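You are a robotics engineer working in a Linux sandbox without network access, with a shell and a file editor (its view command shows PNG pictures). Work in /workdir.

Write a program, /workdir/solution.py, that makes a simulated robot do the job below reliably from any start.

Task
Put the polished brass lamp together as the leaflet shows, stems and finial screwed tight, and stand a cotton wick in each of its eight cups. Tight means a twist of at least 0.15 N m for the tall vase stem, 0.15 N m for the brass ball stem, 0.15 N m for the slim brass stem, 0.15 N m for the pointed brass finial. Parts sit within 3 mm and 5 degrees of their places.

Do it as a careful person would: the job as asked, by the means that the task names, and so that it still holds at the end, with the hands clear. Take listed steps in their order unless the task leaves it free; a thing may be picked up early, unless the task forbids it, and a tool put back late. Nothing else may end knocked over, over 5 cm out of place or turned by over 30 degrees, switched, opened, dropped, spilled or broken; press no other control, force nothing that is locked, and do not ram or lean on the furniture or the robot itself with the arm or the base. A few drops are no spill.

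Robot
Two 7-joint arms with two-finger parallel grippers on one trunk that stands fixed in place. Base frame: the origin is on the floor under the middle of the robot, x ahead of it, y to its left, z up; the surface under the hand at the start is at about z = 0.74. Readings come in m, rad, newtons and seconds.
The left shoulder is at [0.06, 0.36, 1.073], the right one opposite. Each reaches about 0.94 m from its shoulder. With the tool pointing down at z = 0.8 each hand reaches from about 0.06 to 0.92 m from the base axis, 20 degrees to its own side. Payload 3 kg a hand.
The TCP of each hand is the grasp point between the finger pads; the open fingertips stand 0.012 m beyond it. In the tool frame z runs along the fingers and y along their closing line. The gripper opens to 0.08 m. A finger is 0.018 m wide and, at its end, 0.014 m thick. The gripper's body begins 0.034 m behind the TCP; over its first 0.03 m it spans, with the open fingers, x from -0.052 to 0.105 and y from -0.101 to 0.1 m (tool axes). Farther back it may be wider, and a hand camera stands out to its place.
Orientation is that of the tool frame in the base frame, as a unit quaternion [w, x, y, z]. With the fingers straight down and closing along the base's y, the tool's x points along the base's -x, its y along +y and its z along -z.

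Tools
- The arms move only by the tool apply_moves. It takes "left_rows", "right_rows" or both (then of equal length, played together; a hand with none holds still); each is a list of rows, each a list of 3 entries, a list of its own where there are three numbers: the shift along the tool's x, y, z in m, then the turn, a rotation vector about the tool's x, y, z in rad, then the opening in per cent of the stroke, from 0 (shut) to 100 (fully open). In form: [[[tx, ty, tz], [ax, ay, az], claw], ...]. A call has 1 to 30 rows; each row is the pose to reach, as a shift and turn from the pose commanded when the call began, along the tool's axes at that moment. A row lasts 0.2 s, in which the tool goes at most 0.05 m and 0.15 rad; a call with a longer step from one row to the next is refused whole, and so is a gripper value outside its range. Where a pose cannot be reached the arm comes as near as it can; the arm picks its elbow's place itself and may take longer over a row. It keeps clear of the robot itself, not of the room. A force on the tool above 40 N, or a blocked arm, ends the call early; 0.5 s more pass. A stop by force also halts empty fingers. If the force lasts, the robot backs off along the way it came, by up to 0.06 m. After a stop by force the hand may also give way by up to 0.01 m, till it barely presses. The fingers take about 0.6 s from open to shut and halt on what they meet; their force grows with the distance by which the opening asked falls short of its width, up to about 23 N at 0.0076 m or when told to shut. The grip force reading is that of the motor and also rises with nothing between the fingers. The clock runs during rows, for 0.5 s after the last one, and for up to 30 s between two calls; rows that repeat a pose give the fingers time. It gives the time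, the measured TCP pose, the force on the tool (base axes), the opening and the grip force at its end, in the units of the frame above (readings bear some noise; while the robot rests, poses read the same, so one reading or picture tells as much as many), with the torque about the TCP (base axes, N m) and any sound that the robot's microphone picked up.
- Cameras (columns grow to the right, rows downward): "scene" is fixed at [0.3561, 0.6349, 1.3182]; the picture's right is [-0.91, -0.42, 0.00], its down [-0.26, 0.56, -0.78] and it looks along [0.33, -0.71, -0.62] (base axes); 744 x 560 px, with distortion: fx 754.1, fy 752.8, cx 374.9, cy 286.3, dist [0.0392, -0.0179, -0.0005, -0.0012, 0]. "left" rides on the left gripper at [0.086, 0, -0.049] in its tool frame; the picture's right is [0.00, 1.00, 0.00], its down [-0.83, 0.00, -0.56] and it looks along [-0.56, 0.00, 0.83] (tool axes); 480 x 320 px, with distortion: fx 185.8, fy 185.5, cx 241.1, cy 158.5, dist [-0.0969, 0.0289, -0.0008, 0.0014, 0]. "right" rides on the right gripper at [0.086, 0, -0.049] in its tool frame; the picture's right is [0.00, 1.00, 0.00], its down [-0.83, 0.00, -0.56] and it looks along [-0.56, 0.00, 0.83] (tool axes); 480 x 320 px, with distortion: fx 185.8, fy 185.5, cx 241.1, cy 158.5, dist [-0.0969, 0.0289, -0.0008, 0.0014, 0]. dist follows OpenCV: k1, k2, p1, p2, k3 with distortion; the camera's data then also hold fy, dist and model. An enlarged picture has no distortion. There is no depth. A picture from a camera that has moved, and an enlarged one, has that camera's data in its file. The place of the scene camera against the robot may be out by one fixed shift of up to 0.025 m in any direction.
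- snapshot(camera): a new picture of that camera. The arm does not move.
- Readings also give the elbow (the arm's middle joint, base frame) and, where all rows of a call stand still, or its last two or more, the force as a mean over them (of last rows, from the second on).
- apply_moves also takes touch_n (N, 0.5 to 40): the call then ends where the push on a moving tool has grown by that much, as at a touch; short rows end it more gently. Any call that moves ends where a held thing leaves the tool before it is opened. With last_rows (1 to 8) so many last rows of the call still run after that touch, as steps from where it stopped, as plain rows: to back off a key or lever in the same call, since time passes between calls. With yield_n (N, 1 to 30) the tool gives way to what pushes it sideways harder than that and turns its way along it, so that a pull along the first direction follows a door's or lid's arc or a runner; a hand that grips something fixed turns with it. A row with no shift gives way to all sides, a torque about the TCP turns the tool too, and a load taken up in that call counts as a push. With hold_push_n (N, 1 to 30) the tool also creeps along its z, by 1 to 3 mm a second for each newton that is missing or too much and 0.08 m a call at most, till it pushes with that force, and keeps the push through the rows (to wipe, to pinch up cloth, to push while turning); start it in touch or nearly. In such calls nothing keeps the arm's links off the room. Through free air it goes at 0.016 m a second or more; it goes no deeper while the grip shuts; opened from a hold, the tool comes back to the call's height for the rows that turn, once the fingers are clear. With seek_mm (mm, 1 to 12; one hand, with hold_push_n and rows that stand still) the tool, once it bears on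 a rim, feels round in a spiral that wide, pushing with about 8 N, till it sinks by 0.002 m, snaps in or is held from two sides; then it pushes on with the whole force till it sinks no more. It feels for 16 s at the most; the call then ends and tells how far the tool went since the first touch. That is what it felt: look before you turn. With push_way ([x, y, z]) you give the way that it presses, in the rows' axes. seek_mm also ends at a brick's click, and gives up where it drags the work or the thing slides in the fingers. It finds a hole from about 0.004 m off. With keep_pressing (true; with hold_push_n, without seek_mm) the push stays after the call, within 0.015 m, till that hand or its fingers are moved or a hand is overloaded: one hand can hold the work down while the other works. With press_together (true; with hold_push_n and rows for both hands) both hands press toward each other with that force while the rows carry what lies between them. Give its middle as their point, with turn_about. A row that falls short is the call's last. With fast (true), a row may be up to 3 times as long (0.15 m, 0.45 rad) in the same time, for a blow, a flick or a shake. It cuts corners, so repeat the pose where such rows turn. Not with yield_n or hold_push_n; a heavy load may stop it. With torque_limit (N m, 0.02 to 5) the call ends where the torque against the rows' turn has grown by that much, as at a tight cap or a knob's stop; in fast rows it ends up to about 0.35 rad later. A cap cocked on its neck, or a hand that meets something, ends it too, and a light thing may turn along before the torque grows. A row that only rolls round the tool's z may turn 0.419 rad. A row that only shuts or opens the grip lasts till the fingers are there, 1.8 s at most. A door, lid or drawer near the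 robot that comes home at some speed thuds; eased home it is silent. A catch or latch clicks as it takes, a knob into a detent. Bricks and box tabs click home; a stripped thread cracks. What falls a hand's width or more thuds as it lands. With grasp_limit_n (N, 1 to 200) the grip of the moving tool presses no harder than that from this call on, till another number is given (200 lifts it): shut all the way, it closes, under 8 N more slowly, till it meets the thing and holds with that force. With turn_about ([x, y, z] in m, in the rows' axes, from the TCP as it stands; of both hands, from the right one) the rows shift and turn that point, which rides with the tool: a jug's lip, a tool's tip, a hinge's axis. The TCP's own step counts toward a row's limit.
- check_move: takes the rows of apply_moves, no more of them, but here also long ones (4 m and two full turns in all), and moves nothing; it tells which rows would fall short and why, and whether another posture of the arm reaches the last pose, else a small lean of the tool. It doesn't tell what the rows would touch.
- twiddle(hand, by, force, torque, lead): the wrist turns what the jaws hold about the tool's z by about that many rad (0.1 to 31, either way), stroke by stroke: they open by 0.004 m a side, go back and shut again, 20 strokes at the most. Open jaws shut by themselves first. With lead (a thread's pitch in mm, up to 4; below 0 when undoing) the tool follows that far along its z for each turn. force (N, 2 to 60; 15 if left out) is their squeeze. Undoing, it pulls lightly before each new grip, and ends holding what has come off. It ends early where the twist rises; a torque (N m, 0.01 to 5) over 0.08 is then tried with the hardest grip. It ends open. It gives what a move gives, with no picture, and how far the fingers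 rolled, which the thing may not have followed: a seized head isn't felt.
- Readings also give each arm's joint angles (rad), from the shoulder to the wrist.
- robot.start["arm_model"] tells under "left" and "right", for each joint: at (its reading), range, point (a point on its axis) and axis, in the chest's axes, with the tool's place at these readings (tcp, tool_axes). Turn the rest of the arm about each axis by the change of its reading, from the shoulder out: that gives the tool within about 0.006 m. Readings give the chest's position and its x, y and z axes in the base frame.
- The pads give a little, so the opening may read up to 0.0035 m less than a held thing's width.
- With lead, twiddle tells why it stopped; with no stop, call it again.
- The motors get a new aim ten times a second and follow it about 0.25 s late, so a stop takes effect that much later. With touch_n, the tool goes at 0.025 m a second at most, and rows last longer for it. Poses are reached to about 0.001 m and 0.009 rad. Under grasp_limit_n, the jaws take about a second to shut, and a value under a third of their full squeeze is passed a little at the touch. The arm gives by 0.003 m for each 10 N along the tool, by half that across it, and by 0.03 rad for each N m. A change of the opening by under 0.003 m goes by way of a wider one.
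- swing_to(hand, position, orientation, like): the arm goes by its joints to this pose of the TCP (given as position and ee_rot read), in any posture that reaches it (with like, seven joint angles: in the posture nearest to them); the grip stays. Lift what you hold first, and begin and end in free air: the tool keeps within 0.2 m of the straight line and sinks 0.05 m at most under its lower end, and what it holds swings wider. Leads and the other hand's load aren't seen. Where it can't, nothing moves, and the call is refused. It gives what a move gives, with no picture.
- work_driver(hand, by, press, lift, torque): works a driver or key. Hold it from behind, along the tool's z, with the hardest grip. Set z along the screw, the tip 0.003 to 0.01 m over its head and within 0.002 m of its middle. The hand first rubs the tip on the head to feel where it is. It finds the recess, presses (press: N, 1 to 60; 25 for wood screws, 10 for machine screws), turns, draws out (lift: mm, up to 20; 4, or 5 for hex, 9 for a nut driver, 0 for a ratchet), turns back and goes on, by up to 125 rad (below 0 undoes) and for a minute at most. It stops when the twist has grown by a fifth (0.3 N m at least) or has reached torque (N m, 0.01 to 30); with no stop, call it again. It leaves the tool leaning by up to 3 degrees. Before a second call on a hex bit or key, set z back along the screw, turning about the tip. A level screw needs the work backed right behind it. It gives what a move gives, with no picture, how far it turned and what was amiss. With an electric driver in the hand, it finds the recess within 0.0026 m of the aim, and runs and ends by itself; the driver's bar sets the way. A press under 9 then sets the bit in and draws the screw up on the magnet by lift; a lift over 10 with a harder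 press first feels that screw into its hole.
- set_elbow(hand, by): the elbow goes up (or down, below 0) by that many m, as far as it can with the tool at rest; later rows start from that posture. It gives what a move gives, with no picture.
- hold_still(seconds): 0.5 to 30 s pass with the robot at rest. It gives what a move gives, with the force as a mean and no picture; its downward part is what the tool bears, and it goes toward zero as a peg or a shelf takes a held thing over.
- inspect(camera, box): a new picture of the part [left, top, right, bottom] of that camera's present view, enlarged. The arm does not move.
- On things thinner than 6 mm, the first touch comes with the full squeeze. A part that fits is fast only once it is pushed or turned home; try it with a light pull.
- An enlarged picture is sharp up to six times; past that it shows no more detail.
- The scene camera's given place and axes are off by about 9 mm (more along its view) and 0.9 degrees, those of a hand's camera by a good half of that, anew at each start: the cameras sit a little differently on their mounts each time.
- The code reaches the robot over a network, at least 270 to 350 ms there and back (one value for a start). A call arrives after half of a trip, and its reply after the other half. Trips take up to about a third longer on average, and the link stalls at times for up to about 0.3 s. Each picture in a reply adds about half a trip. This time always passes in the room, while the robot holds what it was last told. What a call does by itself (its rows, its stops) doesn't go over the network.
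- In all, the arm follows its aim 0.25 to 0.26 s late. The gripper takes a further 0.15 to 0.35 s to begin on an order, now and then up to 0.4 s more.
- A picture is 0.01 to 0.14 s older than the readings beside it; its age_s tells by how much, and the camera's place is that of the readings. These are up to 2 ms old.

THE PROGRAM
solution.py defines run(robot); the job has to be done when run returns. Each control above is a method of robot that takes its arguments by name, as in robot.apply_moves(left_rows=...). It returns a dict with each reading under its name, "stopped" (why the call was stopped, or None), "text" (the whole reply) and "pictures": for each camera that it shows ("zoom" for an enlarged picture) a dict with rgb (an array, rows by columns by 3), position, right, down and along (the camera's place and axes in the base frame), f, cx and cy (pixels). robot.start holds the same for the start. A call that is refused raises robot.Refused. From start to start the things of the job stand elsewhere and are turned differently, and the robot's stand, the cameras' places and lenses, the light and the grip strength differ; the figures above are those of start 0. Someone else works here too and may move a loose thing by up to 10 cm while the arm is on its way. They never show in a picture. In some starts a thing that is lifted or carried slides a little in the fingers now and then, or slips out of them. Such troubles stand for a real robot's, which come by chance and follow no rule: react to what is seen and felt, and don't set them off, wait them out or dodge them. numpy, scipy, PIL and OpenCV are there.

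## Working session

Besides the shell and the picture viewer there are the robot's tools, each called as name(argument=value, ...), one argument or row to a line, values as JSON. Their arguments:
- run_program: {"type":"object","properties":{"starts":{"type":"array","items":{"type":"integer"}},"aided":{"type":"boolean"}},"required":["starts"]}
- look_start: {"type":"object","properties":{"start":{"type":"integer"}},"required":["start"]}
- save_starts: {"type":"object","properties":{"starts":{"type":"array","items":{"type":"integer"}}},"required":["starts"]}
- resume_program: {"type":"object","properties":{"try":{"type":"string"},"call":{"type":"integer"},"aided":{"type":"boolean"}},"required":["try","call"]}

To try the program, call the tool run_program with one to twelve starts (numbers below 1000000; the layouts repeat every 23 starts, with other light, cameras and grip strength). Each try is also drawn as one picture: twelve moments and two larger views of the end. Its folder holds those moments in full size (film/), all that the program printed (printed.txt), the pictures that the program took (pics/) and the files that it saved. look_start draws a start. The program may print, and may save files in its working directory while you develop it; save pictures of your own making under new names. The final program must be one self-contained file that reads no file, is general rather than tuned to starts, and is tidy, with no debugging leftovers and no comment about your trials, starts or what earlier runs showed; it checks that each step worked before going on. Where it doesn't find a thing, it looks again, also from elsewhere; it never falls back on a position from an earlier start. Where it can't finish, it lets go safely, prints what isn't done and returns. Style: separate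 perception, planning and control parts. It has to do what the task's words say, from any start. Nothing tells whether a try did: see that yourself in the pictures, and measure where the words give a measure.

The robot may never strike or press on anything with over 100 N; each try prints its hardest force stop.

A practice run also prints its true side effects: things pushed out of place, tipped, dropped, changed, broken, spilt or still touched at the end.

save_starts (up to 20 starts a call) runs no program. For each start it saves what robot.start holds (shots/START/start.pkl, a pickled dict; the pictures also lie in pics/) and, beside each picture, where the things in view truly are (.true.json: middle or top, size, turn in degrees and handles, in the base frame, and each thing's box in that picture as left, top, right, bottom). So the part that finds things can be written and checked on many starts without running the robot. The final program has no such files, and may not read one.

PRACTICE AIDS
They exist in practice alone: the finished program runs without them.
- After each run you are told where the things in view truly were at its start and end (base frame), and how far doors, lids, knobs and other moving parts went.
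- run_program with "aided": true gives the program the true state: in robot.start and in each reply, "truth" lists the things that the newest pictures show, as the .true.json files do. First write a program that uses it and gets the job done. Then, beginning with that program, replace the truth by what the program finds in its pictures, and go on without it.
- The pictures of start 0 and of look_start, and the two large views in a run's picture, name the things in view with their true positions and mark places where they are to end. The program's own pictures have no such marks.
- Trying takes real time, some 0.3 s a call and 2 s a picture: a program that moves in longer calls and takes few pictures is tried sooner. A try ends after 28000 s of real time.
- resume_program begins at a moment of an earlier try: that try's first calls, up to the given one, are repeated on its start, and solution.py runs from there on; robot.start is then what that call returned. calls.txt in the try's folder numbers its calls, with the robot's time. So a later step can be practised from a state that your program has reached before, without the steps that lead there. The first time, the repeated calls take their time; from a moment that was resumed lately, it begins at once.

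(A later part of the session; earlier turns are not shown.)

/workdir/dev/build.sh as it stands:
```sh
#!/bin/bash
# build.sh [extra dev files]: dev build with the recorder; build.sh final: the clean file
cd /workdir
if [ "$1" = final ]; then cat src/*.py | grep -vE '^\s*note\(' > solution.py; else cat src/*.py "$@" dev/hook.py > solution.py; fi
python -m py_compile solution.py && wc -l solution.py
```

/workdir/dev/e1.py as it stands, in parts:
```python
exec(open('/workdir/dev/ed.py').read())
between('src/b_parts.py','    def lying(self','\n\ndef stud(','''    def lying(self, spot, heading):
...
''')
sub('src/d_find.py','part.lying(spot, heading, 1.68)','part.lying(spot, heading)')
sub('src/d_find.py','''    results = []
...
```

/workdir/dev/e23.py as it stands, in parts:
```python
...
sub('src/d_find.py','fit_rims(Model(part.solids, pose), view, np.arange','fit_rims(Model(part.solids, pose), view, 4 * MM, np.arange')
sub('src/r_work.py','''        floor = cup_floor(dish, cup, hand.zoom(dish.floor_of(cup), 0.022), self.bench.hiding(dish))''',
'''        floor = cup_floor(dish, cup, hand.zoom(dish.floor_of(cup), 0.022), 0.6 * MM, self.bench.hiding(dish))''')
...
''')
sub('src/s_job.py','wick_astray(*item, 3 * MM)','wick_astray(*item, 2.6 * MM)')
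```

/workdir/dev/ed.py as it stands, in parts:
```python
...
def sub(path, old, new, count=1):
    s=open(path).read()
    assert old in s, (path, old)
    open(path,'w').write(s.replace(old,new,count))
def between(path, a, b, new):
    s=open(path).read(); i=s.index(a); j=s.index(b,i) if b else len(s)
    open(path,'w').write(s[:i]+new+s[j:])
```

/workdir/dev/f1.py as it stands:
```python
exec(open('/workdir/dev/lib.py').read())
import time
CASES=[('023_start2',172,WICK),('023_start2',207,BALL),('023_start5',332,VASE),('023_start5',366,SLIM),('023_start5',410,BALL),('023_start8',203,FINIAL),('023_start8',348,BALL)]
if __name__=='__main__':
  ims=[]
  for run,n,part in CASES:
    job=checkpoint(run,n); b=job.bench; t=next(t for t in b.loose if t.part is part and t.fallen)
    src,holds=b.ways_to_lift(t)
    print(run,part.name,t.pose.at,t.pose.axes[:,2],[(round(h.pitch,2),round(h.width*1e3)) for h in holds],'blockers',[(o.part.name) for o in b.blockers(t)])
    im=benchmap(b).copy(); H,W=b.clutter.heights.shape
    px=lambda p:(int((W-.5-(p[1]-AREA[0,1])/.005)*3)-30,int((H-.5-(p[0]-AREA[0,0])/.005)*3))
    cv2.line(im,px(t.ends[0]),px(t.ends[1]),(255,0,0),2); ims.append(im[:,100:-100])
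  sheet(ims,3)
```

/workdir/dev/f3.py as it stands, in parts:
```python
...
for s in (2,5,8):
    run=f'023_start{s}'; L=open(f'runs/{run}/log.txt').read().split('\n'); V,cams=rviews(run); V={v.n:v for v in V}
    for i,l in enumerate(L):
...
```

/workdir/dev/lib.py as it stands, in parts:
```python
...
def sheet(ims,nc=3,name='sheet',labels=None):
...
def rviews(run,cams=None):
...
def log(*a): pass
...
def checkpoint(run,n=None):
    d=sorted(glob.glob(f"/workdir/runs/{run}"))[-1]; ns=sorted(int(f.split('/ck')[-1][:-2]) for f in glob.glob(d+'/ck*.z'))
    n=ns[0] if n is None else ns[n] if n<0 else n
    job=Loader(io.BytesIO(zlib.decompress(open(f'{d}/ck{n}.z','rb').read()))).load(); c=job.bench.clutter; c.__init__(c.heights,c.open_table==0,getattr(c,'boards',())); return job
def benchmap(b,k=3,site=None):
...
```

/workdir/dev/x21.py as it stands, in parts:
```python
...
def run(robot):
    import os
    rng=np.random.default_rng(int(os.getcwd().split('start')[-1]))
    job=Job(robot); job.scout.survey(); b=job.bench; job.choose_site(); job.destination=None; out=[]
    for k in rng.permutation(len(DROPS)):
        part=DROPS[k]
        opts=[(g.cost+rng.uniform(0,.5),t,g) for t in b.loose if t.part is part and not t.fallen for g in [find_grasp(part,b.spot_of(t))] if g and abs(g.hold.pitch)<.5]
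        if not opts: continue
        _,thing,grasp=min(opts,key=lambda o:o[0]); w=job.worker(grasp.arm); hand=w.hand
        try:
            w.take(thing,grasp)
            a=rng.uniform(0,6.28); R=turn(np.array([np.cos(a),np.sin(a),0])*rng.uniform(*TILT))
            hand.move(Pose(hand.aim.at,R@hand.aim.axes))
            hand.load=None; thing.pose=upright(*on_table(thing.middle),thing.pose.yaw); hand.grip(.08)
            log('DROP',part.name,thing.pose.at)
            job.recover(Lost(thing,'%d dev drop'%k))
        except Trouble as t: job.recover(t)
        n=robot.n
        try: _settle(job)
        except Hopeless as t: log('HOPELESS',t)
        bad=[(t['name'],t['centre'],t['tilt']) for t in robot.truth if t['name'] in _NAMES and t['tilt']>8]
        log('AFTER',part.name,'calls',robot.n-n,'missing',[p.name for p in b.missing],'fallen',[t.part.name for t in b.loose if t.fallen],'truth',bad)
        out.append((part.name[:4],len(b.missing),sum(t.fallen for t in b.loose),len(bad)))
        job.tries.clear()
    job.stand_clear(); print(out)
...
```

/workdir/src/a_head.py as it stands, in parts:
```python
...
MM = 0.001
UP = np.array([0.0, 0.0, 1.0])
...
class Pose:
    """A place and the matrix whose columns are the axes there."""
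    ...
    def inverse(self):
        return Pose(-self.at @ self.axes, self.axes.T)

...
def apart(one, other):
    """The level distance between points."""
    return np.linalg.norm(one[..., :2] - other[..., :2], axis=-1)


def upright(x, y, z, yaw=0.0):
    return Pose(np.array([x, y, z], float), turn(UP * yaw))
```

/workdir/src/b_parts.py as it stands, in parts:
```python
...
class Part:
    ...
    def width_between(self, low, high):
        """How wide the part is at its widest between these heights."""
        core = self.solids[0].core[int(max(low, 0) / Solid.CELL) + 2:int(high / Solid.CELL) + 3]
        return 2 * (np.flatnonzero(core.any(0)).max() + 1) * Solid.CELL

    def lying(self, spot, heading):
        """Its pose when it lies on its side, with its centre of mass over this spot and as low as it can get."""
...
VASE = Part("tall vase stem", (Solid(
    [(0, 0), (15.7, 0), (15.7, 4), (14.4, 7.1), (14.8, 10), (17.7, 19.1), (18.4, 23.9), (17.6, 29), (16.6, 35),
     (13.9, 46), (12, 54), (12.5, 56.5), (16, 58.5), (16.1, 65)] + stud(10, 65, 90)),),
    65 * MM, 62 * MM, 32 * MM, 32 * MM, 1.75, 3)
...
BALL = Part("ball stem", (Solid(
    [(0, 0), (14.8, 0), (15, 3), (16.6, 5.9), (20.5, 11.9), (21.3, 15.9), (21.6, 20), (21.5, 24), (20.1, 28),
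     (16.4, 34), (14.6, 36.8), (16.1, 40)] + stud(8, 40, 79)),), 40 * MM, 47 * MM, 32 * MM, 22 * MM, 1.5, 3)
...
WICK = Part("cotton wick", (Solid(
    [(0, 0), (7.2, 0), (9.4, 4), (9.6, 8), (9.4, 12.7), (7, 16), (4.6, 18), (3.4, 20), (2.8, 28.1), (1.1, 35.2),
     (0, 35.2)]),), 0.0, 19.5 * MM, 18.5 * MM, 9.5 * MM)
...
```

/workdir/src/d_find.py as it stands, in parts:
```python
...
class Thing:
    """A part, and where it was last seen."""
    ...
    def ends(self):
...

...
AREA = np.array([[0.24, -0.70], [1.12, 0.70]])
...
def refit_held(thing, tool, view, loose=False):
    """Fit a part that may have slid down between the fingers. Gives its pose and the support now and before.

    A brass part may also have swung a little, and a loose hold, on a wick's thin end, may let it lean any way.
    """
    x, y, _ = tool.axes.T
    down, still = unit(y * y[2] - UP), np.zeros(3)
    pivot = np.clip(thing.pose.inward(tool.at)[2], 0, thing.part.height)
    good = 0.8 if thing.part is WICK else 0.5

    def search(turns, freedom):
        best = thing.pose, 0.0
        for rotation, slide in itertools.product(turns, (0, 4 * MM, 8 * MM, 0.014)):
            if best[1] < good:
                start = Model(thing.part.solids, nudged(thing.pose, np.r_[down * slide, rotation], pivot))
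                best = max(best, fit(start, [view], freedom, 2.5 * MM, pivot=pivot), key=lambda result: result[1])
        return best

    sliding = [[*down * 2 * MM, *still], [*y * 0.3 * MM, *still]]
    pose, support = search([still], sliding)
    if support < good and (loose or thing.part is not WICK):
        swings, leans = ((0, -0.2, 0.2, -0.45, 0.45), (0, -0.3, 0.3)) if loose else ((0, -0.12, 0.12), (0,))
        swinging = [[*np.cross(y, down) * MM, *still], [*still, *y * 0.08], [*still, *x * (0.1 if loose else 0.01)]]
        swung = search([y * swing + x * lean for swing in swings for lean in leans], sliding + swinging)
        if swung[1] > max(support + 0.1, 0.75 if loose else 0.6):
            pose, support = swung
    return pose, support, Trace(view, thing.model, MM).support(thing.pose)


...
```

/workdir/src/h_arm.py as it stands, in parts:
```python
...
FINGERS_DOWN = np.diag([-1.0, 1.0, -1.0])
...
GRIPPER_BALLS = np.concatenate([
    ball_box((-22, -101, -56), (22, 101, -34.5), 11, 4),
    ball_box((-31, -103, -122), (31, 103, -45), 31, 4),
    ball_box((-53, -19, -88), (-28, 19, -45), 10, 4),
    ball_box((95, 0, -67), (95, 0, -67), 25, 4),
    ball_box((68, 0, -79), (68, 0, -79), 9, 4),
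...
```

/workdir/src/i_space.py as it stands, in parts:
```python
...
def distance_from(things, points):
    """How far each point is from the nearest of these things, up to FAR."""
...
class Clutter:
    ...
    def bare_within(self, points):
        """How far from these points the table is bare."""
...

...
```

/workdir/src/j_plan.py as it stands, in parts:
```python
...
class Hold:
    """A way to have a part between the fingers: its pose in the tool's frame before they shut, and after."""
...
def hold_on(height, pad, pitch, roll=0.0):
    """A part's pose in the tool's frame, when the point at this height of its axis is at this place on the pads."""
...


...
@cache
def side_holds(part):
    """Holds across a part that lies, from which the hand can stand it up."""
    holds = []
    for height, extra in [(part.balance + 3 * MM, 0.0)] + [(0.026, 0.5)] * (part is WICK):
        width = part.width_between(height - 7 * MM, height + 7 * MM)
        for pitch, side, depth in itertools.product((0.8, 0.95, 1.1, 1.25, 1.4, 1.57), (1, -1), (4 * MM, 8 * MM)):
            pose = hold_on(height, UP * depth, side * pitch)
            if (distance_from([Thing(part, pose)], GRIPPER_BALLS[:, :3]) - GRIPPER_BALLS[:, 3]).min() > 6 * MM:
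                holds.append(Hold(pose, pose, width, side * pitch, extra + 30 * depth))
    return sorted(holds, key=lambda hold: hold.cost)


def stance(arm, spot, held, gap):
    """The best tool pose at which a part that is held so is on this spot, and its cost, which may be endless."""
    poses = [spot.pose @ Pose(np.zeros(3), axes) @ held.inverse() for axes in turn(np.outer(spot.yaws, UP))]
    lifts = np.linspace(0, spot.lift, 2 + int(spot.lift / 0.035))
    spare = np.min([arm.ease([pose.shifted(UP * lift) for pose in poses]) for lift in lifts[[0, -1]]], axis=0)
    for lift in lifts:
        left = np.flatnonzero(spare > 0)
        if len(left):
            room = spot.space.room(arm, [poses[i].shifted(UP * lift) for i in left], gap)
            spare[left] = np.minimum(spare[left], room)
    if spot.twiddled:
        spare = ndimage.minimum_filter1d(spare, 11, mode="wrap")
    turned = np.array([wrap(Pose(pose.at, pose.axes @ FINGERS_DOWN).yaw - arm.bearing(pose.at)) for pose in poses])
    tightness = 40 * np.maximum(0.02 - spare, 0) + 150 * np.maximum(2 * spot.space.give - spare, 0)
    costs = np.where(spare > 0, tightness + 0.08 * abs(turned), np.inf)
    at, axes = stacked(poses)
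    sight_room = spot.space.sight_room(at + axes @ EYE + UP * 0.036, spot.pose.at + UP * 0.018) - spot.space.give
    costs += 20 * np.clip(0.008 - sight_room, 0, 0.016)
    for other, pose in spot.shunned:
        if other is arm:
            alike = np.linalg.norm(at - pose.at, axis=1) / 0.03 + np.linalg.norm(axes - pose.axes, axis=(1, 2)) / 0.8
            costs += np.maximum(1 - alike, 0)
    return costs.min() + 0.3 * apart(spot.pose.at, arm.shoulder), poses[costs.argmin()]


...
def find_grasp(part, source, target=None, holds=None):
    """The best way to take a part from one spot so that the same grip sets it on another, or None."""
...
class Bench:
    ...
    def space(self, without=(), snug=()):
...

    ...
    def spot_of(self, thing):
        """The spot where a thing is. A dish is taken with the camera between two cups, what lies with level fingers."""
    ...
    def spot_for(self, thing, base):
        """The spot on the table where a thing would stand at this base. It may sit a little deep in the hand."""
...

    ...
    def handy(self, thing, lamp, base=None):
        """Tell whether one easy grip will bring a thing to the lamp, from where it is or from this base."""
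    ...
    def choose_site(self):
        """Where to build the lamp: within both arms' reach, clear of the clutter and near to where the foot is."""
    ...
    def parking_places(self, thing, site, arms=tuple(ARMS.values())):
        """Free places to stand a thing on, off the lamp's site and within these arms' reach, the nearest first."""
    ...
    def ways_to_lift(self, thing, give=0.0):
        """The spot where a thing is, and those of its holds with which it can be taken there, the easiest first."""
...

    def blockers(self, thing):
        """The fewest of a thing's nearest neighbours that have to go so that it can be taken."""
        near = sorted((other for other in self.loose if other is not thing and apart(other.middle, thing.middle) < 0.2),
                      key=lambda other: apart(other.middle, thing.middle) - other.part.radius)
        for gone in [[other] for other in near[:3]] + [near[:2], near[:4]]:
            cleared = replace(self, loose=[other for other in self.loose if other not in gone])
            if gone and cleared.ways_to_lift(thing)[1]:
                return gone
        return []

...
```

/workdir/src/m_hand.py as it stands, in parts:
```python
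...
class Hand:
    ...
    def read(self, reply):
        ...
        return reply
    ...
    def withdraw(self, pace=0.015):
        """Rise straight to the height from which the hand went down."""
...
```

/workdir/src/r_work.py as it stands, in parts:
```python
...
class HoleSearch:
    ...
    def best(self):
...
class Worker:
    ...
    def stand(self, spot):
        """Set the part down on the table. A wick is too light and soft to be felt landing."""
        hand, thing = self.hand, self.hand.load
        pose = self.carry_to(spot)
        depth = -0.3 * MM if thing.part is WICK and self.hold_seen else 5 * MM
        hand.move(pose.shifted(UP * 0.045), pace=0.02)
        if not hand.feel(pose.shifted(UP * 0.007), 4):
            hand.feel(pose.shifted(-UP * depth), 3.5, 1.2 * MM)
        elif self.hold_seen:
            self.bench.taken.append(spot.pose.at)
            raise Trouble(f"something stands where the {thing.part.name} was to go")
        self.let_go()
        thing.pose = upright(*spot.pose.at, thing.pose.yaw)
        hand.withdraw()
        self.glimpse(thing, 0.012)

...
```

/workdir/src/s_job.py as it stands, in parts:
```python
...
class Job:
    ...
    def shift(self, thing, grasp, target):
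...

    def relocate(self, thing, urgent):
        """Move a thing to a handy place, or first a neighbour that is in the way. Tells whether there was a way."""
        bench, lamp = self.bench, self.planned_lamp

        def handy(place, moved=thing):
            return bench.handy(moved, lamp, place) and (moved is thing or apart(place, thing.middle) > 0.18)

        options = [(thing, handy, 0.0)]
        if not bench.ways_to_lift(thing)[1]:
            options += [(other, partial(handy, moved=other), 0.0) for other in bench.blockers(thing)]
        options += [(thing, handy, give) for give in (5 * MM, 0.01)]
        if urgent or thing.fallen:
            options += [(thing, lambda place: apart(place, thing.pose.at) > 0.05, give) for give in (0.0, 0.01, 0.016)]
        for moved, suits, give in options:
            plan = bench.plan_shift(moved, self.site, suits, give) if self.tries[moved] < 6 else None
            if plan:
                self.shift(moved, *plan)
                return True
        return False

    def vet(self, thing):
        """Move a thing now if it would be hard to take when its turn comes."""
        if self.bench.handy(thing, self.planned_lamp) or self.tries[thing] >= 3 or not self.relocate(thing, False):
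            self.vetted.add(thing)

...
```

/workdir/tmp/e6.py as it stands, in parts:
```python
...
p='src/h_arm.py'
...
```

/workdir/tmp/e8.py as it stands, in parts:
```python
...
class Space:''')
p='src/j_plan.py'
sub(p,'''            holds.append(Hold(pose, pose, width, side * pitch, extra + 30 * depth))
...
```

View /workdir/tmp/sheet.png

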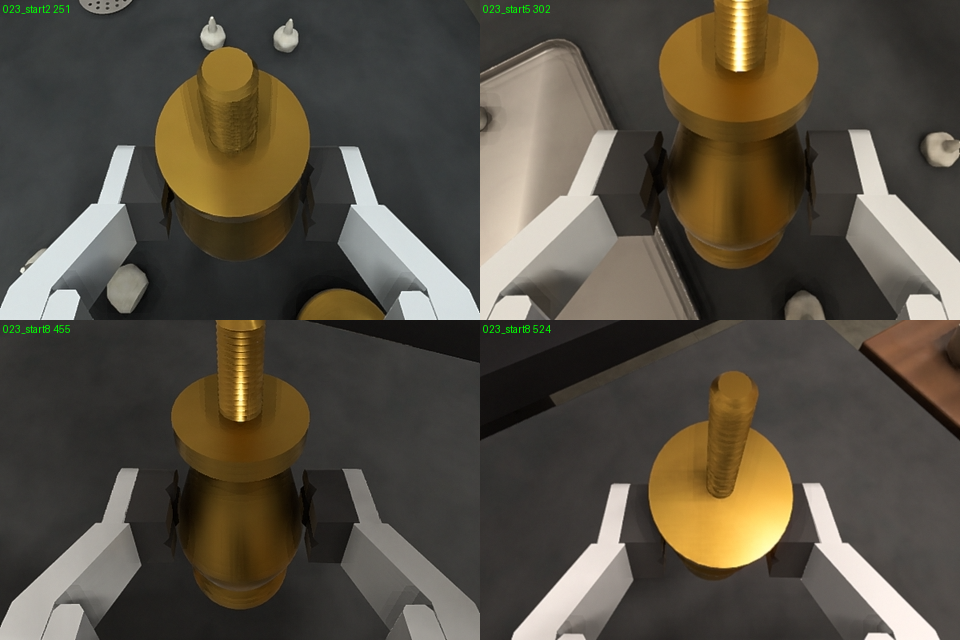

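```bash
cd /workdir && cp -r src tmp/src_v5 && python - <<'E'
exec(open('/workdir/dev/ed.py').read())
J='src/j_plan.py'
between(J,'''@cache
def side_holds(part):''','''def stance(''','''def cross_holds(part, height, pitches, depths, cost):
    """Holds across a part at this height of its axis, with the camera to either side, in which it clears the palm."""
    width, holds = part.width_between(height - 8 * MM, height + 8 * MM), []
    for pitch, side, depth in itertools.product(pitches, (1, -1), depths):
        pose = hold_on(height, UP * depth, side * pitch)
        if (distance_from([Thing(part, pose)], GRIPPER_BALLS[:, :3]) - GRIPPER_BALLS[:, 3]).min() > 6 * MM:
            holds.append(Hold(pose, pose, width, side * pitch, cost + 30 * depth))
    return holds


@cache
def side_holds(part):
    """Holds on a part that lies, from which the hand can stand it up. The vase would swing if held by its belly."""
    heights = [0.049 if part is VASE else part.balance + 3 * MM] + [0.026] * (part is WICK)
    return [hold for rank, height in enumerate(heights)
            for hold in cross_holds(part, height, (0.8, 0.95, 1.1, 1.25, 1.4, 1.57), (4 * MM, 8 * MM), 0.5 * rank)]


@cache
def lying_holds(part):
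    """Holds by which a part that lies can be lifted out of a cramped place. Those nearest its balance are best."""
    heights = part.balance + np.array([3, -3, -9, -15]) * MM
    return [hold for rank, height in enumerate(heights[heights > 6 * MM])
            for hold in cross_holds(part, height, (1.25, 1.57, 1.9, 2.15), (5 * MM,), 0.4 * rank)]


''')
sub(J,'''    def blockers(self, thing):''','''    def plan_laying(self, thing, site, give=0.0):
        """A grasp and a spot that lay a fallen thing in the open, where it can be stood up, or None."""
        part, source = thing.part, self.spot_of(thing)
        source.space.give = give
        holds = [hold for hold in lying_holds(part) if find_grasp(part, source, holds=[hold])]
        others = [other for other in self.things if other is not thing]
        places = sorted(self.parking_places(thing, site) if holds else (),
                        key=lambda place: -min(distance_from(others, place), self.clutter.bare_within(place)))
        for place, heading in itertools.product(places[:12], np.pi + np.array([0, -0.6, 0.6, -1.3, 1.3, -2, 2])):
            laid = Thing(part, part.lying(place, heading))
            if min(*distance_from(others, laid.ends), *self.clutter.bare_within(laid.ends)) > part.radius + 0.01:
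                later = replace(self, loose=[laid if other is thing else other for other in self.loose])
                target = later.spot_of(laid)
                standing = find_grasp(part, target, later.spot_for(laid, place), side_holds(part))
                grasp = find_grasp(part, source, target, holds) if standing and standing.cost < 3 else None
                if grasp:
                    return grasp, target
        return None

    def blockers(self, thing):''')
D='src/d_find.py'
sub(D,'''    A brass part may also have swung a little, and a loose hold''','''    A brass part may also have swung, and a loose hold''')
sub(D,'''        swings, leans = ((0, -0.2, 0.2, -0.45, 0.45), (0, -0.3, 0.3)) if loose else ((0, -0.12, 0.12), (0,))
''','''        swings, leans = (0, -0.15, 0.15, -0.3, 0.3, -0.45, 0.45), (0, -0.3, 0.3) if loose else (0,)
''')
R='src/r_work.py'
sub(R,'''        thing.pose = upright(*spot.pose.at, thing.pose.yaw)
        hand.withdraw()''','''        thing.pose = spot.pose @ upright(0, 0, 0, thing.pose.yaw)
        hand.withdraw()''')
S='src/s_job.py'
between(S,'''    def relocate(self, thing, urgent):''','''    def vet(self, thing):''','''    def shifts(self, thing, urgent):
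        """The ways to try to get a thing to a handy place, the best first: what is moved, and how that is planned."""
        bench, lamp, site = self.bench, self.planned_lamp, self.site
        pressing = urgent or thing.fallen

        def suits(moved, fussy, place):
            aside = apart(place, thing.middle) > (0.18 if moved is not thing else 0.0 if fussy else 0.05)
            return aside and (not fussy or bench.handy(moved, lamp, place))

        def standing(moved, fussy, give=0.0):
            return moved, partial(bench.plan_shift, moved, site, partial(suits, moved, fussy), give)

        def laying(give):
            return thing, partial(bench.plan_laying, thing, site, give)

        yield standing(thing, True)
        if thing.fallen:
            yield from (standing(thing, False), laying(0.0))
        if not bench.ways_to_lift(thing)[1]:
            blockers = bench.blockers(thing)
            yield from (standing(other, fussy) for fussy in (True, False)[:1 + pressing] for other in blockers)
        if thing.fallen:
            yield from (laying(5 * MM), laying(0.01), standing(thing, False, 0.01), laying(0.016))
        else:
            yield from (standing(thing, True, give) for give in (5 * MM, 0.01))
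            yield from (standing(thing, False, give) for give in (0.0, 0.01, 0.016) if urgent)

    def relocate(self, thing, urgent):
        """Move a thing toward a handy place, or first a neighbour that is in the way. Tells whether there was a way."""
        for moved, planner in self.shifts(thing, urgent):
            plan = planner() if self.tries[moved] < (10 if moved.fallen else 6) else None
            if plan:
                self.shift(moved, *plan)
                return True
        return False

''')
sub(S,'''        if self.bench.handy(thing, self.planned_lamp) or self.tries[thing] >= 3 or not self.relocate(thing, False):
''','''        spent = self.tries[thing] >= 3 and not thing.fallen
        if spent or self.bench.handy(thing, self.planned_lamp) or not self.relocate(thing, False):
''')
E
cat > dev/f4.py <<'E'
exec(open('/workdir/dev/f1.py').read().split("if __name__")[0])
ims=[]
for run,n,part in CASES:
    job=checkpoint(run,n); b=job.bench; t=next(t for t in b.loose if t.part is part and t.fallen); job.choose_site()
    for it in range(3):
        t0=time.time(); plan=None
        for k,(moved,pl) in enumerate(job.shifts(t,False)):
            plan=pl()
            if plan: break
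        if not plan: print(run,part.name,'NO PLAN',round(time.time()-t0)); break
        g,tg=plan
        print(run,part.name,k,pl.func.__name__,moved.part.name,g.arm.side,'pitch',g.hold.pitch,'h',round(g.hold.before.inverse().at[2]*1e3),'cost',round(g.cost,2),tg.pose.at,tg.pose.axes[:,2],'%.0fs'%(time.time()-t0))
        moved.pose=tg.pose
        if not t.fallen: break
E
time python dev/f4.py
cat > dev/f5.py <<'E'
exec(open('/workdir/dev/lib.py').read())
import time
for run,n,at,rv in (('023_start5',302,(-32,-1.1,24.5),(-92.5,.5,153.7)),('023_start8',455,(-34.5,.9,20),(103.6,-.1,-146.1)),('023_start2',251,(-34.2,-.6,18.7),(-107.5,.9,144.1))):
    job=checkpoint(run); cams={s:h.camera for s,h in job.hands.items()}
    V,_=rviews(run,cams); v=next(v for v in V if v.n==n)
    for R in (Rotation.from_rotvec(np.radians(rv)).as_matrix(),FINGERS_DOWN@Rotation.from_rotvec(np.radians(rv)).as_matrix()):
        t=Thing(VASE,v.tool@Pose(np.array(at)*MM,R))
        if t.pose.tilt<.6:
            t0=time.time(); p,s,b=refit_held(t,v.tool,v); print(run,np.degrees(t.pose.tilt),'->',np.degrees(p.tilt),p.at,s,b,time.time()-t0)
E
python dev/f5.py
```

```text
023_start2 cotton wick 2 plan_laying cotton wick right pitch -1.9 h 11 cost 1.06 [ 0.4225 -0.3491  0.7499] [-0.2673  0.9628 -0.0392] 10s
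023_start2 cotton wick 0 plan_shift cotton wick right pitch 0.8 h 18 cost 2.99 [ 0.42 -0.35  0.74] [0. 0. 1.] 3s
023_start2 ball stem 2 plan_laying ball stem right pitch -1.9 h 5 cost 2.55 [ 0.471  -0.1     0.7678] [-0.9526  0.     -0.3043] 3s
023_start2 ball stem 0 plan_shift ball stem left pitch -1.4 h 26 cost 2.83 [ 0.47 -0.14  0.74] [0. 0. 1.] 2s
023_start5 tall vase stem 2 plan_laying tall vase stem right pitch -2.15 h 20 cost 2.61 [ 0.482  -0.32    0.7596] [-0.9988  0.     -0.0492] 2s
023_start5 tall vase stem 0 plan_shift tall vase stem right pitch -1.4 h 50 cost 1.76 [ 0.48 -0.32  0.74] [0. 0. 1.] 1s
023_start5 slim stem 2 plan_laying slim stem left pitch -1.9 h 23 cost 2.55 [0.684  0.15   0.7527] [-0.9992  0.      0.0408] 44s
023_start5 slim stem 0 plan_shift slim stem left pitch -1.1 h 41 cost 1.72 [0.73 0.18 0.74] [0. 0. 1.] 2s
023_start5 ball stem 2 plan_laying ball stem right pitch -2.15 h 22 cost 1.27 [ 0.4456 -0.2698  0.7678] [-0.2548 -0.9179 -0.3043] 20s
023_start5 ball stem 0 plan_shift ball stem right pitch -1.4 h 26 cost 2.64 [ 0.45 -0.27  0.74] [0. 0. 1.] 2s
023_start8 finial 2 plan_laying finial left pitch 1.57 h 25 cost 1.2 [0.458  0.0723 0.7528] [-0.8203 -0.5612  0.1106] 65s
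023_start8 finial 0 plan_shift finial right pitch -1.1 h 29 cost 1.86 [0.44 0.07 0.74] [0. 0. 1.] 3s
023_start8 ball stem 3 plan_laying ball stem right pitch -2.15 h 22 cost 2.82 [ 0.4356 -0.2898  0.7678] [-0.2548 -0.9179 -0.3043] 5s
023_start8 ball stem 0 plan_shift ball stem right pitch -1.4 h 26 cost 2.61 [ 0.44 -0.29  0.74] [0. 0. 1.] 2s
023_start5 0.039457184507560916 -> 0.039457184507560916 [ 0.6106 -0.2203  0.8376] 0.1837100869133359 0.14227267371283636 1.2263455390930176
023_start8 0.1684422494327743 -> 16.96687008220254 [ 0.4496 -0.2467  0.8508] 0.6018978271484375 0.10246424330878504 0.654827356338501
023_start2 5.038838016105663 -> 5.038838016105663 [ 0.5605 -0.2903  0.8464] 0.24800843000411987 0.156064707823474 1.1877286434173584
real	2m51.016s
user	2m52.522s
sys	0m1.203s
```

```bash
cd /workdir && sed -i 's/job.choose_site(); job.destination=None; out/job.choose_site(); out/' dev/x21.py && dev/build.sh dev/x21.py
```

```text
3021 solution.py
```

run_program(
  starts=[3,6,10],
  aided=true,
)

```text
start 3: the program ran to its end; ended at 1339 s after 584 calls; force stops 0; side effects: none; picture: runs/025_start3/film.png
truly, at the start (base frame, m): brass lamp foot middle [0.73, 0.081, 0.778], turned 101.0 degrees; brass bell collar middle [0.617, -0.052, 0.75], turned -26.0 degrees; flat brass ring middle [0.716, -0.123, 0.747], turned -81.0 degrees; five-cup oil dish middle [0.836, 0.258, 0.754], turned -87.0 degrees; three-cup oil dish middle [0.483, 0.222, 0.754], turned 161.0 degrees; cotton wick middle [0.856, 0.095, 0.757], turned -71.0 degrees; cotton wick middle [0.505, 0.107, 0.757], turned 173.0 degrees; cotton wick middle [0.766, -0.302, 0.757], turned -54.0 degrees; cotton wick middle [0.78, -0.119, 0.761], turned 3.0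 degrees; cotton wick middle [0.673, 0.192, 0.757], turned 117.0 degrees; cotton wick middle [0.861, -0.013, 0.757], turned -32.0 degrees; cotton wick middle [0.539, 0.034, 0.757], turned -89.0 degrees; cotton wick middle [0.796, -0.153, 0.761], turned 101.0 degrees; tall vase stem middle [0.528, -0.189, 0.785], turned 173.0 degrees; brass ball stem middle [0.665, -0.209, 0.779], turned -74.0 degrees; slim brass stem middle [0.823, 0.384, 0.79], turned -17.0 degrees
truly, at the end (base frame, m): brass lamp foot middle [0.73, 0.081, 0.778], turned 101.0 degrees; brass bell collar middle [0.617, -0.052, 0.75], turned -26.0 degrees; flat brass ring middle [0.716, -0.123, 0.747], turned -81.0 degrees; five-cup oil dish middle [0.836, 0.258, 0.754], turned -87.0 degrees; three-cup oil dish middle [0.483, 0.222, 0.754], turned 161.0 degrees; cotton wick middle [0.856, 0.095, 0.757], turned -71.0 degrees; cotton wick middle [0.505, 0.107, 0.757], turned 173.0 degrees; cotton wick middle [0.766, -0.302, 0.757], turned -54.0 degrees; cotton wick middle [0.78, -0.119, 0.761], turned 3.0 degrees; cotton wick middle [0.673, 0.192, 0.757], turned 117.0 degrees; cotton wick middle [0.861, -0.013, 0.757], turned -32.0 degrees; cotton wick middle [0.647, 0.333, 0.757], turned 41.0 degrees; cotton wick middle [0.796, -0.153, 0.761], turned 101.0 degrees; tall vase stem middle [0.56, -0.301, 0.785], turned 2.0 degrees; brass ball stem middle [0.61, 0.111, 0.779], turned -80.0 degrees; slim brass stem middle [0.739, 0.36, 0.79], turned -63.0 degrees
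[('cott', 0, np.int64(0), 0), ('slim', 0, np.int64(0), 0), ('tall', 0, np.int64(0), 0), ('fini', 0, np.int64(0), 0), ('ball', 0, np.int64(0), 0)]

start 6: the program ran to its end; ended at 1238 s after 468 calls; force stops 0; side effects: none; picture: runs/025_start6/film.png
truly, at the start (base frame, m): brass lamp foot middle [0.617, -0.027, 0.778], turned 87.0 degrees; brass bell collar middle [0.492, 0.091, 0.75], turned -23.0 degrees; flat brass ring middle [0.478, -0.183, 0.747], turned 13.0 degrees; five-cup oil dish middle [0.697, 0.253, 0.754], turned 7.0 degrees; three-cup oil dish middle [0.382, 0.289, 0.754], turned -27.0 degrees; cotton wick middle [0.724, 0.116, 0.757], turned 179.0 degrees; cotton wick middle [0.613, 0.133, 0.757], turned -116.0 degrees; cotton wick middle [0.592, -0.383, 0.757], turned 119.0 degrees; cotton wick middle [0.742, -0.089, 0.757], turned -120.0 degrees; cotton wick middle [0.507, -0.111, 0.757], turned -40.0 degrees; cotton wick middle [0.762, 0.01, 0.757], turned -168.0 degrees; cotton wick middle [0.689, -0.19, 0.761], turned -171.0 degrees; cotton wick middle [0.42, -0.265, 0.757], turned -86.0 degrees; tall vase stem middle [0.431, -0.096, 0.785], turned -151.0 degrees; brass ball stem middle [0.596, -0.145, 0.779], turned -76.0 degrees; slim brass stem middle [0.563, 0.117, 0.79], turned -18.0 degrees
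truly, at the end (base frame, m): brass lamp foot middle [0.617, -0.027, 0.778], turned 87.0 degrees; brass bell collar middle [0.459, 0.135, 0.75], turned -24.0 degrees; flat brass ring middle [0.478, -0.185, 0.747], turned 11.0 degrees; five-cup oil dish middle [0.697, 0.253, 0.754], turned 7.0 degrees; three-cup oil dish middle [0.382, 0.289, 0.754], turned -27.0 degrees; cotton wick middle [0.724, 0.116, 0.757], turned 179.0 degrees; cotton wick middle [0.613, 0.133, 0.757], turned -116.0 degrees; cotton wick middle [0.592, -0.383, 0.757], turned 119.0 degrees; cotton wick middle [0.399, 0.051, 0.757], turned -131.0 degrees; cotton wick middle [0.515, -0.069, 0.757], turned -30.0 degrees; cotton wick middle [0.762, 0.01, 0.757], turned -168.0 degrees; cotton wick middle [0.689, -0.19, 0.761], turned -171.0 degrees; cotton wick middle [0.42, -0.265, 0.757], turned -86.0 degrees; tall vase stem middle [0.408, -0.107, 0.785], turned -152.0 degrees; brass ball stem middle [0.702, -0.085, 0.756], turned -58.0 degrees; slim brass stem middle [0.579, 0.191, 0.79], turned -112.0 degrees
[('slim', 0, np.int64(0), 0), ('cott', 0, np.int64(0), 0), ('ball', 0, np.int64(1), 1), ('fini', 0, np.int64(1), 1), ('tall', 0, np.int64(1), 1)]

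start 10: the program ran to its end; ended at 882 s after 393 calls; force stops 0; side effects: none; picture: runs/025_start10/film.png
truly, at the start (base frame, m): brass lamp foot middle [0.678, -0.078, 0.778], turned 89.0 degrees; brass bell collar middle [0.434, -0.035, 0.75], turned -9.0 degrees; flat brass ring middle [0.472, -0.384, 0.747], turned -114.0 degrees; five-cup oil dish middle [0.677, 0.14, 0.754], turned 115.0 degrees; three-cup oil dish middle [0.444, 0.094, 0.754], turned -106.0 degrees; cotton wick middle [0.526, -0.223, 0.757], turned -66.0 degrees; cotton wick middle [0.552, 0.026, 0.757], turned -3.0 degrees; cotton wick middle [0.602, -0.277, 0.757], turned -24.0 degrees; cotton wick middle [0.756, -0.381, 0.761], turned 81.0 degrees; cotton wick middle [0.626, -0.228, 0.757], turned 173.0 degrees; cotton wick middle [0.518, -0.104, 0.757], turned -132.0 degrees; cotton wick middle [0.787, -0.171, 0.757], turned 98.0 degrees; cotton wick middle [0.782, -0.023, 0.757], turned 35.0 degrees; tall vase stem middle [0.551, -0.281, 0.785], turned 165.0 degrees; brass ball stem middle [0.618, -0.403, 0.779], turned 165.0 degrees; slim brass stem middle [0.618, 0.287, 0.79], turned 170.0 degrees
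truly, at the end (base frame, m): brass lamp foot middle [0.678, -0.078, 0.778], turned 89.0 degrees; brass bell collar middle [0.434, -0.035, 0.75], turned -9.0 degrees; flat brass ring middle [0.472, -0.384, 0.747], turned -114.0 degrees; five-cup oil dish middle [0.677, 0.14, 0.754], turned 115.0 degrees; three-cup oil dish middle [0.444, 0.094, 0.754], turned -106.0 degrees; cotton wick middle [0.526, -0.223, 0.757], turned -66.0 degrees; cotton wick middle [0.541, 0.036, 0.757], turned -4.0 degrees; cotton wick middle [0.603, -0.277, 0.757], turned -24.0 degrees; cotton wick middle [0.756, -0.382, 0.761], turned 81.0 degrees; cotton wick middle [0.631, -0.25, 0.757], turned 170.0 degrees; cotton wick middle [0.518, -0.104, 0.757], turned -132.0 degrees; cotton wick middle [0.787, -0.171, 0.757], turned 98.0 degrees; cotton wick middle [0.782, -0.023, 0.757], turned 35.0 degrees; tall vase stem middle [0.54, -0.28, 0.785], turned -162.0 degrees; brass ball stem middle [0.622, -0.507, 0.756], turned -114.0 degrees; slim brass stem middle [0.57, 0.281, 0.79], turned -69.0 degrees
[('fini', 0, np.int64(0), 0), ('slim', 0, np.int64(0), 0), ('cott', 0, np.int64(0), 0), ('tall', 0, np.int64(0), 0), ('ball', 0, np.int64(1), 1)]
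```

```bash
cd /workdir; for s in 3 6 10; do echo == $s; grep -E "^(DROP|AFTER|HOPELESS|Trace|> (SHIFT|hold|TROUBLE))" runs/025_start$s/log.txt | cut -c1-190; done; tail -1 runs/025_start*/log.txt
```

```text
== 3
DROP cotton wick [0.54074799 0.03314853 0.74      ]
> TROUBLE Lost the cotton wick 4 dev drop
> SHIFT cotton_wick[560.4  32.5 749.6] left -2.15 0.019 1.424 [639.49 330.   749.91]
> TROUBLE Missed the cotton wick could not be got at
> SHIFT cotton_wick[560.5  32.8 749.7] left 1.9 0.019 1.501 [639.49 330.   749.91]
> hold cotton_wick[640.8 330.6 858.6] P[640.8 330.6 858.4][-124.6    0.  -129.5] 0.9184 0.8824 0.000183 P[10.   0.6  1.5][  0.4 -71.    0.3]
> SHIFT cotton_wick[641.1 330.1 749.7] left -1.1 0.0085 2.628 [640. 330. 740.]
> hold cotton_wick[639.2 330.  849.1] P[632.9 327.  845.2][ -7.3  11.2 -19.8] 0.8164 0.3 0.008008 P[-26.2  -6.3  22.8][-20.1 -53.8  11.6]
> hold cotton_wick[640.6 329.8 849.7] P[641.3 330.4 846.1][  0.1   0.3 -30.1] 0.738 0.65722805 0.0037 P[-29.3  -6.2  24.8][-20.1 -53.8  11.6]
AFTER cotton wick calls 71 missing [] fallen [] truth []
DROP slim stem [0.82322784 0.37770569 0.74      ]
> TROUBLE Lost the slim stem 2 dev drop
> SHIFT slim_stem[853.9 367.3 752.3] left 0.8 0.027 2.171 [740. 360. 740.]
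> hold slim_stem[738.  359.8 851.7] P[738.  359.8 843.3][  1.5   5.  -29.8] 0.5173 0.2926 0.008446 P[32.6 -0.3 42.2][-1.2 47.   0.7]
> hold slim_stem[739.8 360.4 850.5] P[739.8 360.3 850.6][  1.5   5.  -29.8] 0.504 0.4615 0.0001448 P[32.5 -0.3 42.1][-1.2 47.   0.7]
AFTER slim stem calls 43 missing [] fallen [] truth []
DROP tall vase stem [ 0.53673486 -0.19105025  0.74      ]
> TROUBLE Lost the tall vase stem 1 dev drop
> SHIFT tall_vase_stem[ 528.2 -272.7  760.6] right -1.4 0.03 1.743 [ 560. -300.  740.]
> hold tall_vase_stem[ 559.6 -299.8  848.9] P[ 559.5 -299.9  849.3][  0.1  -0.1 -80.1] 0.6559 0.6777 0.0003408 P[-48.    0.4  12.5][ 115.3    1.4 -137.5]
AFTER tall vase stem calls 160 missing [] fallen [] truth []
DROP finial [0.59986112 0.048104   0.74      ]
> TROUBLE Lost the finial 3 dev drop
> SHIFT finial[632.9  43.  749.6] left -2.15 0.0305 1.117 [541.87 360.   752.77]
> hold finial[543.1 360.9 861.2] P[543.1 360.8 860.9][-119.9    0.3  134.2] 0.869 0.8571 0.0003126 P[-21.    0.4 -10.7][ 81.    0.9 160.3]
> SHIFT finial[542.6 362.3 751.8] left -1.1 0.0305 1.989 [540. 360. 740.]
> hold finial[541.2 360.6 850.2] P[541.2 360.7 850.1][ -1.4  -4.8 -29.9] 0.9346 0.9203 0.000123 P[-22.8   0.1  17.2][ -0.6 -66.2  -0.4]
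AFTER finial calls 64 missing [] fallen [] truth []
DROP ball stem [ 0.66560146 -0.20583354  0.74      ]
> TROUBLE Lost the ball stem 0 dev drop
> SHIFT ball_stem[671.1 -47.7 767.8] right 1.25 0.043 1.353 [ 425.61 -249.81  767.78]
> TROUBLE Shifted the ball stem is off the place that was planned for
> SHIFT ball_stem[672.  -47.2 762.6] left -1.4 0.043 3.233 [610. 110. 740.]
> hold ball_stem[609.9 110.6 852.1] P[609.8 110.6 852.4][-10.8  12.8  79.5] 0.9333 0.9421 0.0002304 P[-24.    0.3  11.4][ 116.8   -0.3 -136.9]
AFTER ball stem calls 50 missing [] fallen [] truth []
== 6
DROP slim stem [0.57187387 0.11369033 0.74      ]
> TROUBLE Lost the slim stem 2 dev drop
> SHIFT bell_collar[492.7  92.1 740. ] right 0 0.056 0.3496 [ 550. -240.  740.]
> TROUBLE Lost the bell collar is not where it was
> SHIFT slim_stem[557.   95.9 754.5] left -1.1 0.027 1.672 [580. 190. 740.]
> hold slim_stem[580.6 189.8 850.3] P[580.7 189.8 850.5][ 0.2 -0.1 59.9] 0.8173 0.8581 0.0001815 P[-33.6   2.4  26. ][  90.7    1.9 -153.9]
AFTER slim stem calls 80 missing [] fallen [] truth []
DROP cotton wick [ 0.73974811 -0.08896564  0.74      ]
> TROUBLE Lost the cotton wick 4 dev drop
> SHIFT cotton_wick[759.  -85.3 749.7] right 1.57 0.019 1.647 [419.49  30.   749.91]
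> hold cotton_wick[419.3  31.  861.2] P[419.3  31.  861.2][-124.9   -0.2 -129.4] 0.9557 0.9407 4.137e-06 P[13.6 -0.2  4.6][  0.2 -89.7   0.3]
> SHIFT cotton_wick[418.3  29.1 749.7] right -1.1 0.0085 2.594 [410.  50. 740.]
> hold cotton_wick[409.9  50.7 849.2] P[409.9  50.7 849.2][-0.1 -0.  19.9] 0 0.05 0 P[-23.2  -0.   19.8][ -0.1 -62.9   0.1]
> TROUBLE Lost the cotton wick is not where it was
> SHIFT cotton_wick[391.8  43.3 749.3] left -1.1 0.0085 2.392 [400.  50. 740.]
> hold cotton_wick[400.8  49.7 850.1] P[400.8  49.8 848.4][ -7.6   0.1 169.5] 0.5 0.45 0.001755 P[-25.5  -0.1  20. ][-96.6   0.6 151.2]
AFTER cotton wick calls 112 missing [] fallen [] truth []
DROP ball stem [ 0.60033079 -0.1411961   0.74      ]
> TROUBLE Lost the ball stem 0 dev drop
AFTER ball stem calls 32 missing [] fallen ['ball stem'] truth [('brass ball stem', [0.702, -0.085, 0.756], 108)]
> TROUBLE Lost the finial has slipped out of the fingers
AFTER finial calls 3 missing [] fallen ['ball stem'] truth [('brass ball stem', [0.702, -0.085, 0.756], 108)]
DROP tall vase stem [ 0.42642213 -0.09242565  0.74      ]
> TROUBLE Lost the tall vase stem 1 dev drop
> SHIFT tall_vase_stem[451.8 -99.8 760.3] right -1.25 0.03 1.392 [ 410. -110.  740.]
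> TROUBLE Missed the tall vase stem could not be got at
> SHIFT tall_vase_stem[ 452.2 -100.4  760. ] left -1.25 0.03 1.516 [ 410. -110.  740.]
> hold tall_vase_stem[ 410.3 -110.6  850. ] P[ 410.3 -110.6  850.3][ 0.1  0.1 69.9] 0.9135 0.9327 0.0002668 P[-46.4   0.9  18.9][ 105.5   -0.7 -145.6]
AFTER tall vase stem calls 61 missing [] fallen ['ball stem'] truth [('brass ball stem', [0.702, -0.085, 0.756], 108)]
== 10
DROP finial [ 0.57449522 -0.1781665   0.74      ]
> TROUBLE Lost the finial 3 dev drop
> SHIFT finial[ 579.8 -215.1  751.4] right -0.95 0.0305 1.93 [ 480. -260.  740.]
> hold finial[ 480.  -259.1  849.9] P[ 480.  -259.1  848.9][ -0.    0.2 -59.7] 0.5208 0.4792 0.001046 P[-24.8   0.9  20. ][  86.3    1.5 -157. ]
AFTER finial calls 44 missing [] fallen [] truth []
DROP slim stem [0.62548216 0.28355987 0.74      ]
> TROUBLE Lost the slim stem 2 dev drop
> SHIFT slim_stem[618.6 323.7 752.8] left -1.9 0.027 2.13 [573.97 280.   752.69]
> hold slim_stem[574.7 280.2 862.4] P[574.7 280.1 862. ][-124.5   -0.1  129.7] 0.7087 0.7864 0.0004281 P[-29.1  -0.1  -3.5][104.8  -0.  146. ]
> SHIFT slim_stem[574.3 278.7 753.2] left -1.25 0.027 1.716 [570. 280. 740.]
> hold slim_stem[570.5 279.5 849.6] P[570.5 279.6 849.3][  0.2  -0.3 -10.2] 0.9587 0.8577 0.0003657 P[-35.8  -0.   15.7][  0.2 -71.5  -0.4]
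AFTER slim stem calls 56 missing [] fallen [] truth []
DROP cotton wick [0.55070742 0.02766134 0.74      ]
> TROUBLE Lost the cotton wick 4 dev drop
AFTER cotton wick calls 4 missing [] fallen [] truth []
DROP tall vase stem [ 0.55435729 -0.27549831  0.74      ]
> TROUBLE Lost the tall vase stem 1 dev drop
> SHIFT tall_vase_stem[ 657.  -221.3  761.8] right -1.57 0.03 2.766 [ 540. -280.  740.]
> hold tall_vase_stem[ 541.  -278.8  853.2] P[ 541.  -278.8  853.2][  12.7    5.  -139.7] 0.8661 0.8533 3e-05 P[-49.9   0.2   6.2][-124.2   -1.2  129.6]
AFTER tall vase stem calls 41 missing [] fallen [] truth []
DROP ball stem [ 0.61412549 -0.40600408  0.74      ]
> TROUBLE Lost the ball stem 0 dev drop
AFTER ball stem calls 23 missing [] fallen ['ball stem'] truth [('brass ball stem', [0.622, -0.507, 0.756], 108)]tail: option used in invalid context -- 1
```

```bash
cd /workdir && grep -B7 -A1 "could not be got at" runs/025_start3/log.txt runs/025_start6/log.txt | cut -c1-260; grep -B3 "AFTER ball" runs/025_start6/log.txt runs/025_start10/log.txt | cut -c1-200; for s in 3 6 10; do tail -n1 runs/025_start$s/log.txt; done
cat > dev/f6.py <<'E'
exec(open('/workdir/dev/lib.py').read())
import re
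ims=[]
for run in ('025_start6','025_start10'):
    L=open(f'runs/{run}/log.txt').read(); n=int(re.findall(r'checkpoint (\d+)',L[:L.index('AFTER ball')])[-1])
    job=checkpoint(run,n); b=job.bench; t=next(t for t in b.loose if t.part is BALL); print(run,n,t.pose.at,t.pose.axes[:,2])
    im=benchmap(b).copy(); H,W=b.clutter.heights.shape
    px=lambda p:(int((W-.5-(p[1]-AREA[0,1])/.005)*3)-30,int((H-.5-(p[0]-AREA[0,0])/.005)*3))
    cv2.line(im,px(t.ends[0]),px(t.ends[1]),(255,0,0),2); ims.append(im)
    V,_=rviews(run); v=[v for v in V if v.n<=n][-1]; ims.append(v.rgb)
sheet(ims,2)
E
python dev/f6.py
```

```text
runs/025_start3/log.txt-#172 inspect
runs/025_start3/log.txt-> sight cotton_wick[560.4  32.5 749.6] P[560.   32.8 749.8][  1.5 -88.3   1.6] 1
runs/025_start3/log.txt-#173 374s apply l n19 [0.5704, 0.0323, 0.7906] F [-0.1, -0.3, 0.0] w 0.0349 0.1 {'touch_n': 6} 
runs/025_start3/log.txt-#174 inspect
runs/025_start3/log.txt-> sight cotton_wick[560.   32.8 749.8] P[560.1  32.5 750.1][  1.3 -86.4   1.4] 1
runs/025_start3/log.txt-> both cotton_wick[560.1  32.6 749.9] P[560.1  32.6 749.9][  1.4 -87.6   1.4]
runs/025_start3/log.txt-#175 377s apply l n10 [0.5699, 0.0327, 0.7783] F [0.0, 0.5, -0.8] w 0.0334 0.0 {'touch_n': 6} ['stopped in row 5 (left hand): the force on the tool changed by as much as was asked; the commanded pose now li']
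runs/025_start3/log.txt:> TROUBLE Missed the cotton wick could not be got at
runs/025_start3/log.txt-#176 380s apply l n10 [0.57, 0.0326, 0.864] F [0.4, -0.2, 0.2] w 0.0334 0.1  
--
runs/025_start6/log.txt-#439 inspect
runs/025_start6/log.txt-> sight tall_vase_stem[451.8 -99.8 760.3] P[452.  -99.8 760.4][  9.5 -85.3  10.6] 0.7736
runs/025_start6/log.txt-#440 1158s apply r n19 [0.5009, -0.111, 0.7964] F [-0.5, -0.3, 0.9] w 0.0438 0.0 {'touch_n': 6} 
runs/025_start6/log.txt-#441 inspect
runs/025_start6/log.txt-> sight tall_vase_stem[452.  -99.8 760.4] P[451.1 -99.8 760.7][  9.4 -84.7  10.7] 0.883
runs/025_start6/log.txt-> both tall_vase_stem[451.5 -99.8 759.9] P[451.5 -99.8 759.9][  9.5 -85.6  10.6]
runs/025_start6/log.txt-#442 1162s apply r n10 [0.5018, -0.1117, 0.7686] F [0.1, 0.2, 0.1] w 0.0438 0.0 {'touch_n': 6} ['stopped in row 9 (right hand): the force on the tool changed by as much as was asked; the commanded pose now l']
runs/025_start6/log.txt:> TROUBLE Missed the tall vase stem could not be got at
runs/025_start6/log.txt-#443 1165s apply r n11 [0.5014, -0.1119, 0.8715] F [0.9, -0.1, -0.1] w 0.0438 0.0  
runs/025_start6/log.txt-#379 959s apply r n15 [0.6794, -0.1198, 1.0799] F [0.4, 0.6, 0.6] w 0.08 0.1  
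runs/025_start6/log.txt-#380 inspect
runs/025_start6/log.txt-== checkpoint 380 cpu 219
runs/025_start6/log.txt:AFTER ball stem calls 32 missing [] fallen ['ball stem'] truth [('brass ball stem', [0.702, -0.085, 0.756], 108)]
--
runs/025_start10/log.txt-#391 869s apply r n10 [0.5495, -0.48, 1.0803] F [-0.4, 0.2, 0.1] w 0.0795 0.0  
runs/025_start10/log.txt-#392 inspect
runs/025_start10/log.txt-== checkpoint 392 cpu 171
runs/025_start10/log.txt:AFTER ball stem calls 23 missing [] fallen ['ball stem'] truth [('brass ball stem', [0.622, -0.507, 0.756], 108)]
cpu 392.395137536
cpu 277.539466237
cpu 175.17177807800002
025_start6 380 [ 0.6671 -0.098   0.7683] [ 0.8807  0.3429 -0.3269]
025_start10 392 [ 0.6559 -0.4916  0.7681] [-0.8677 -0.3815 -0.3188]
```

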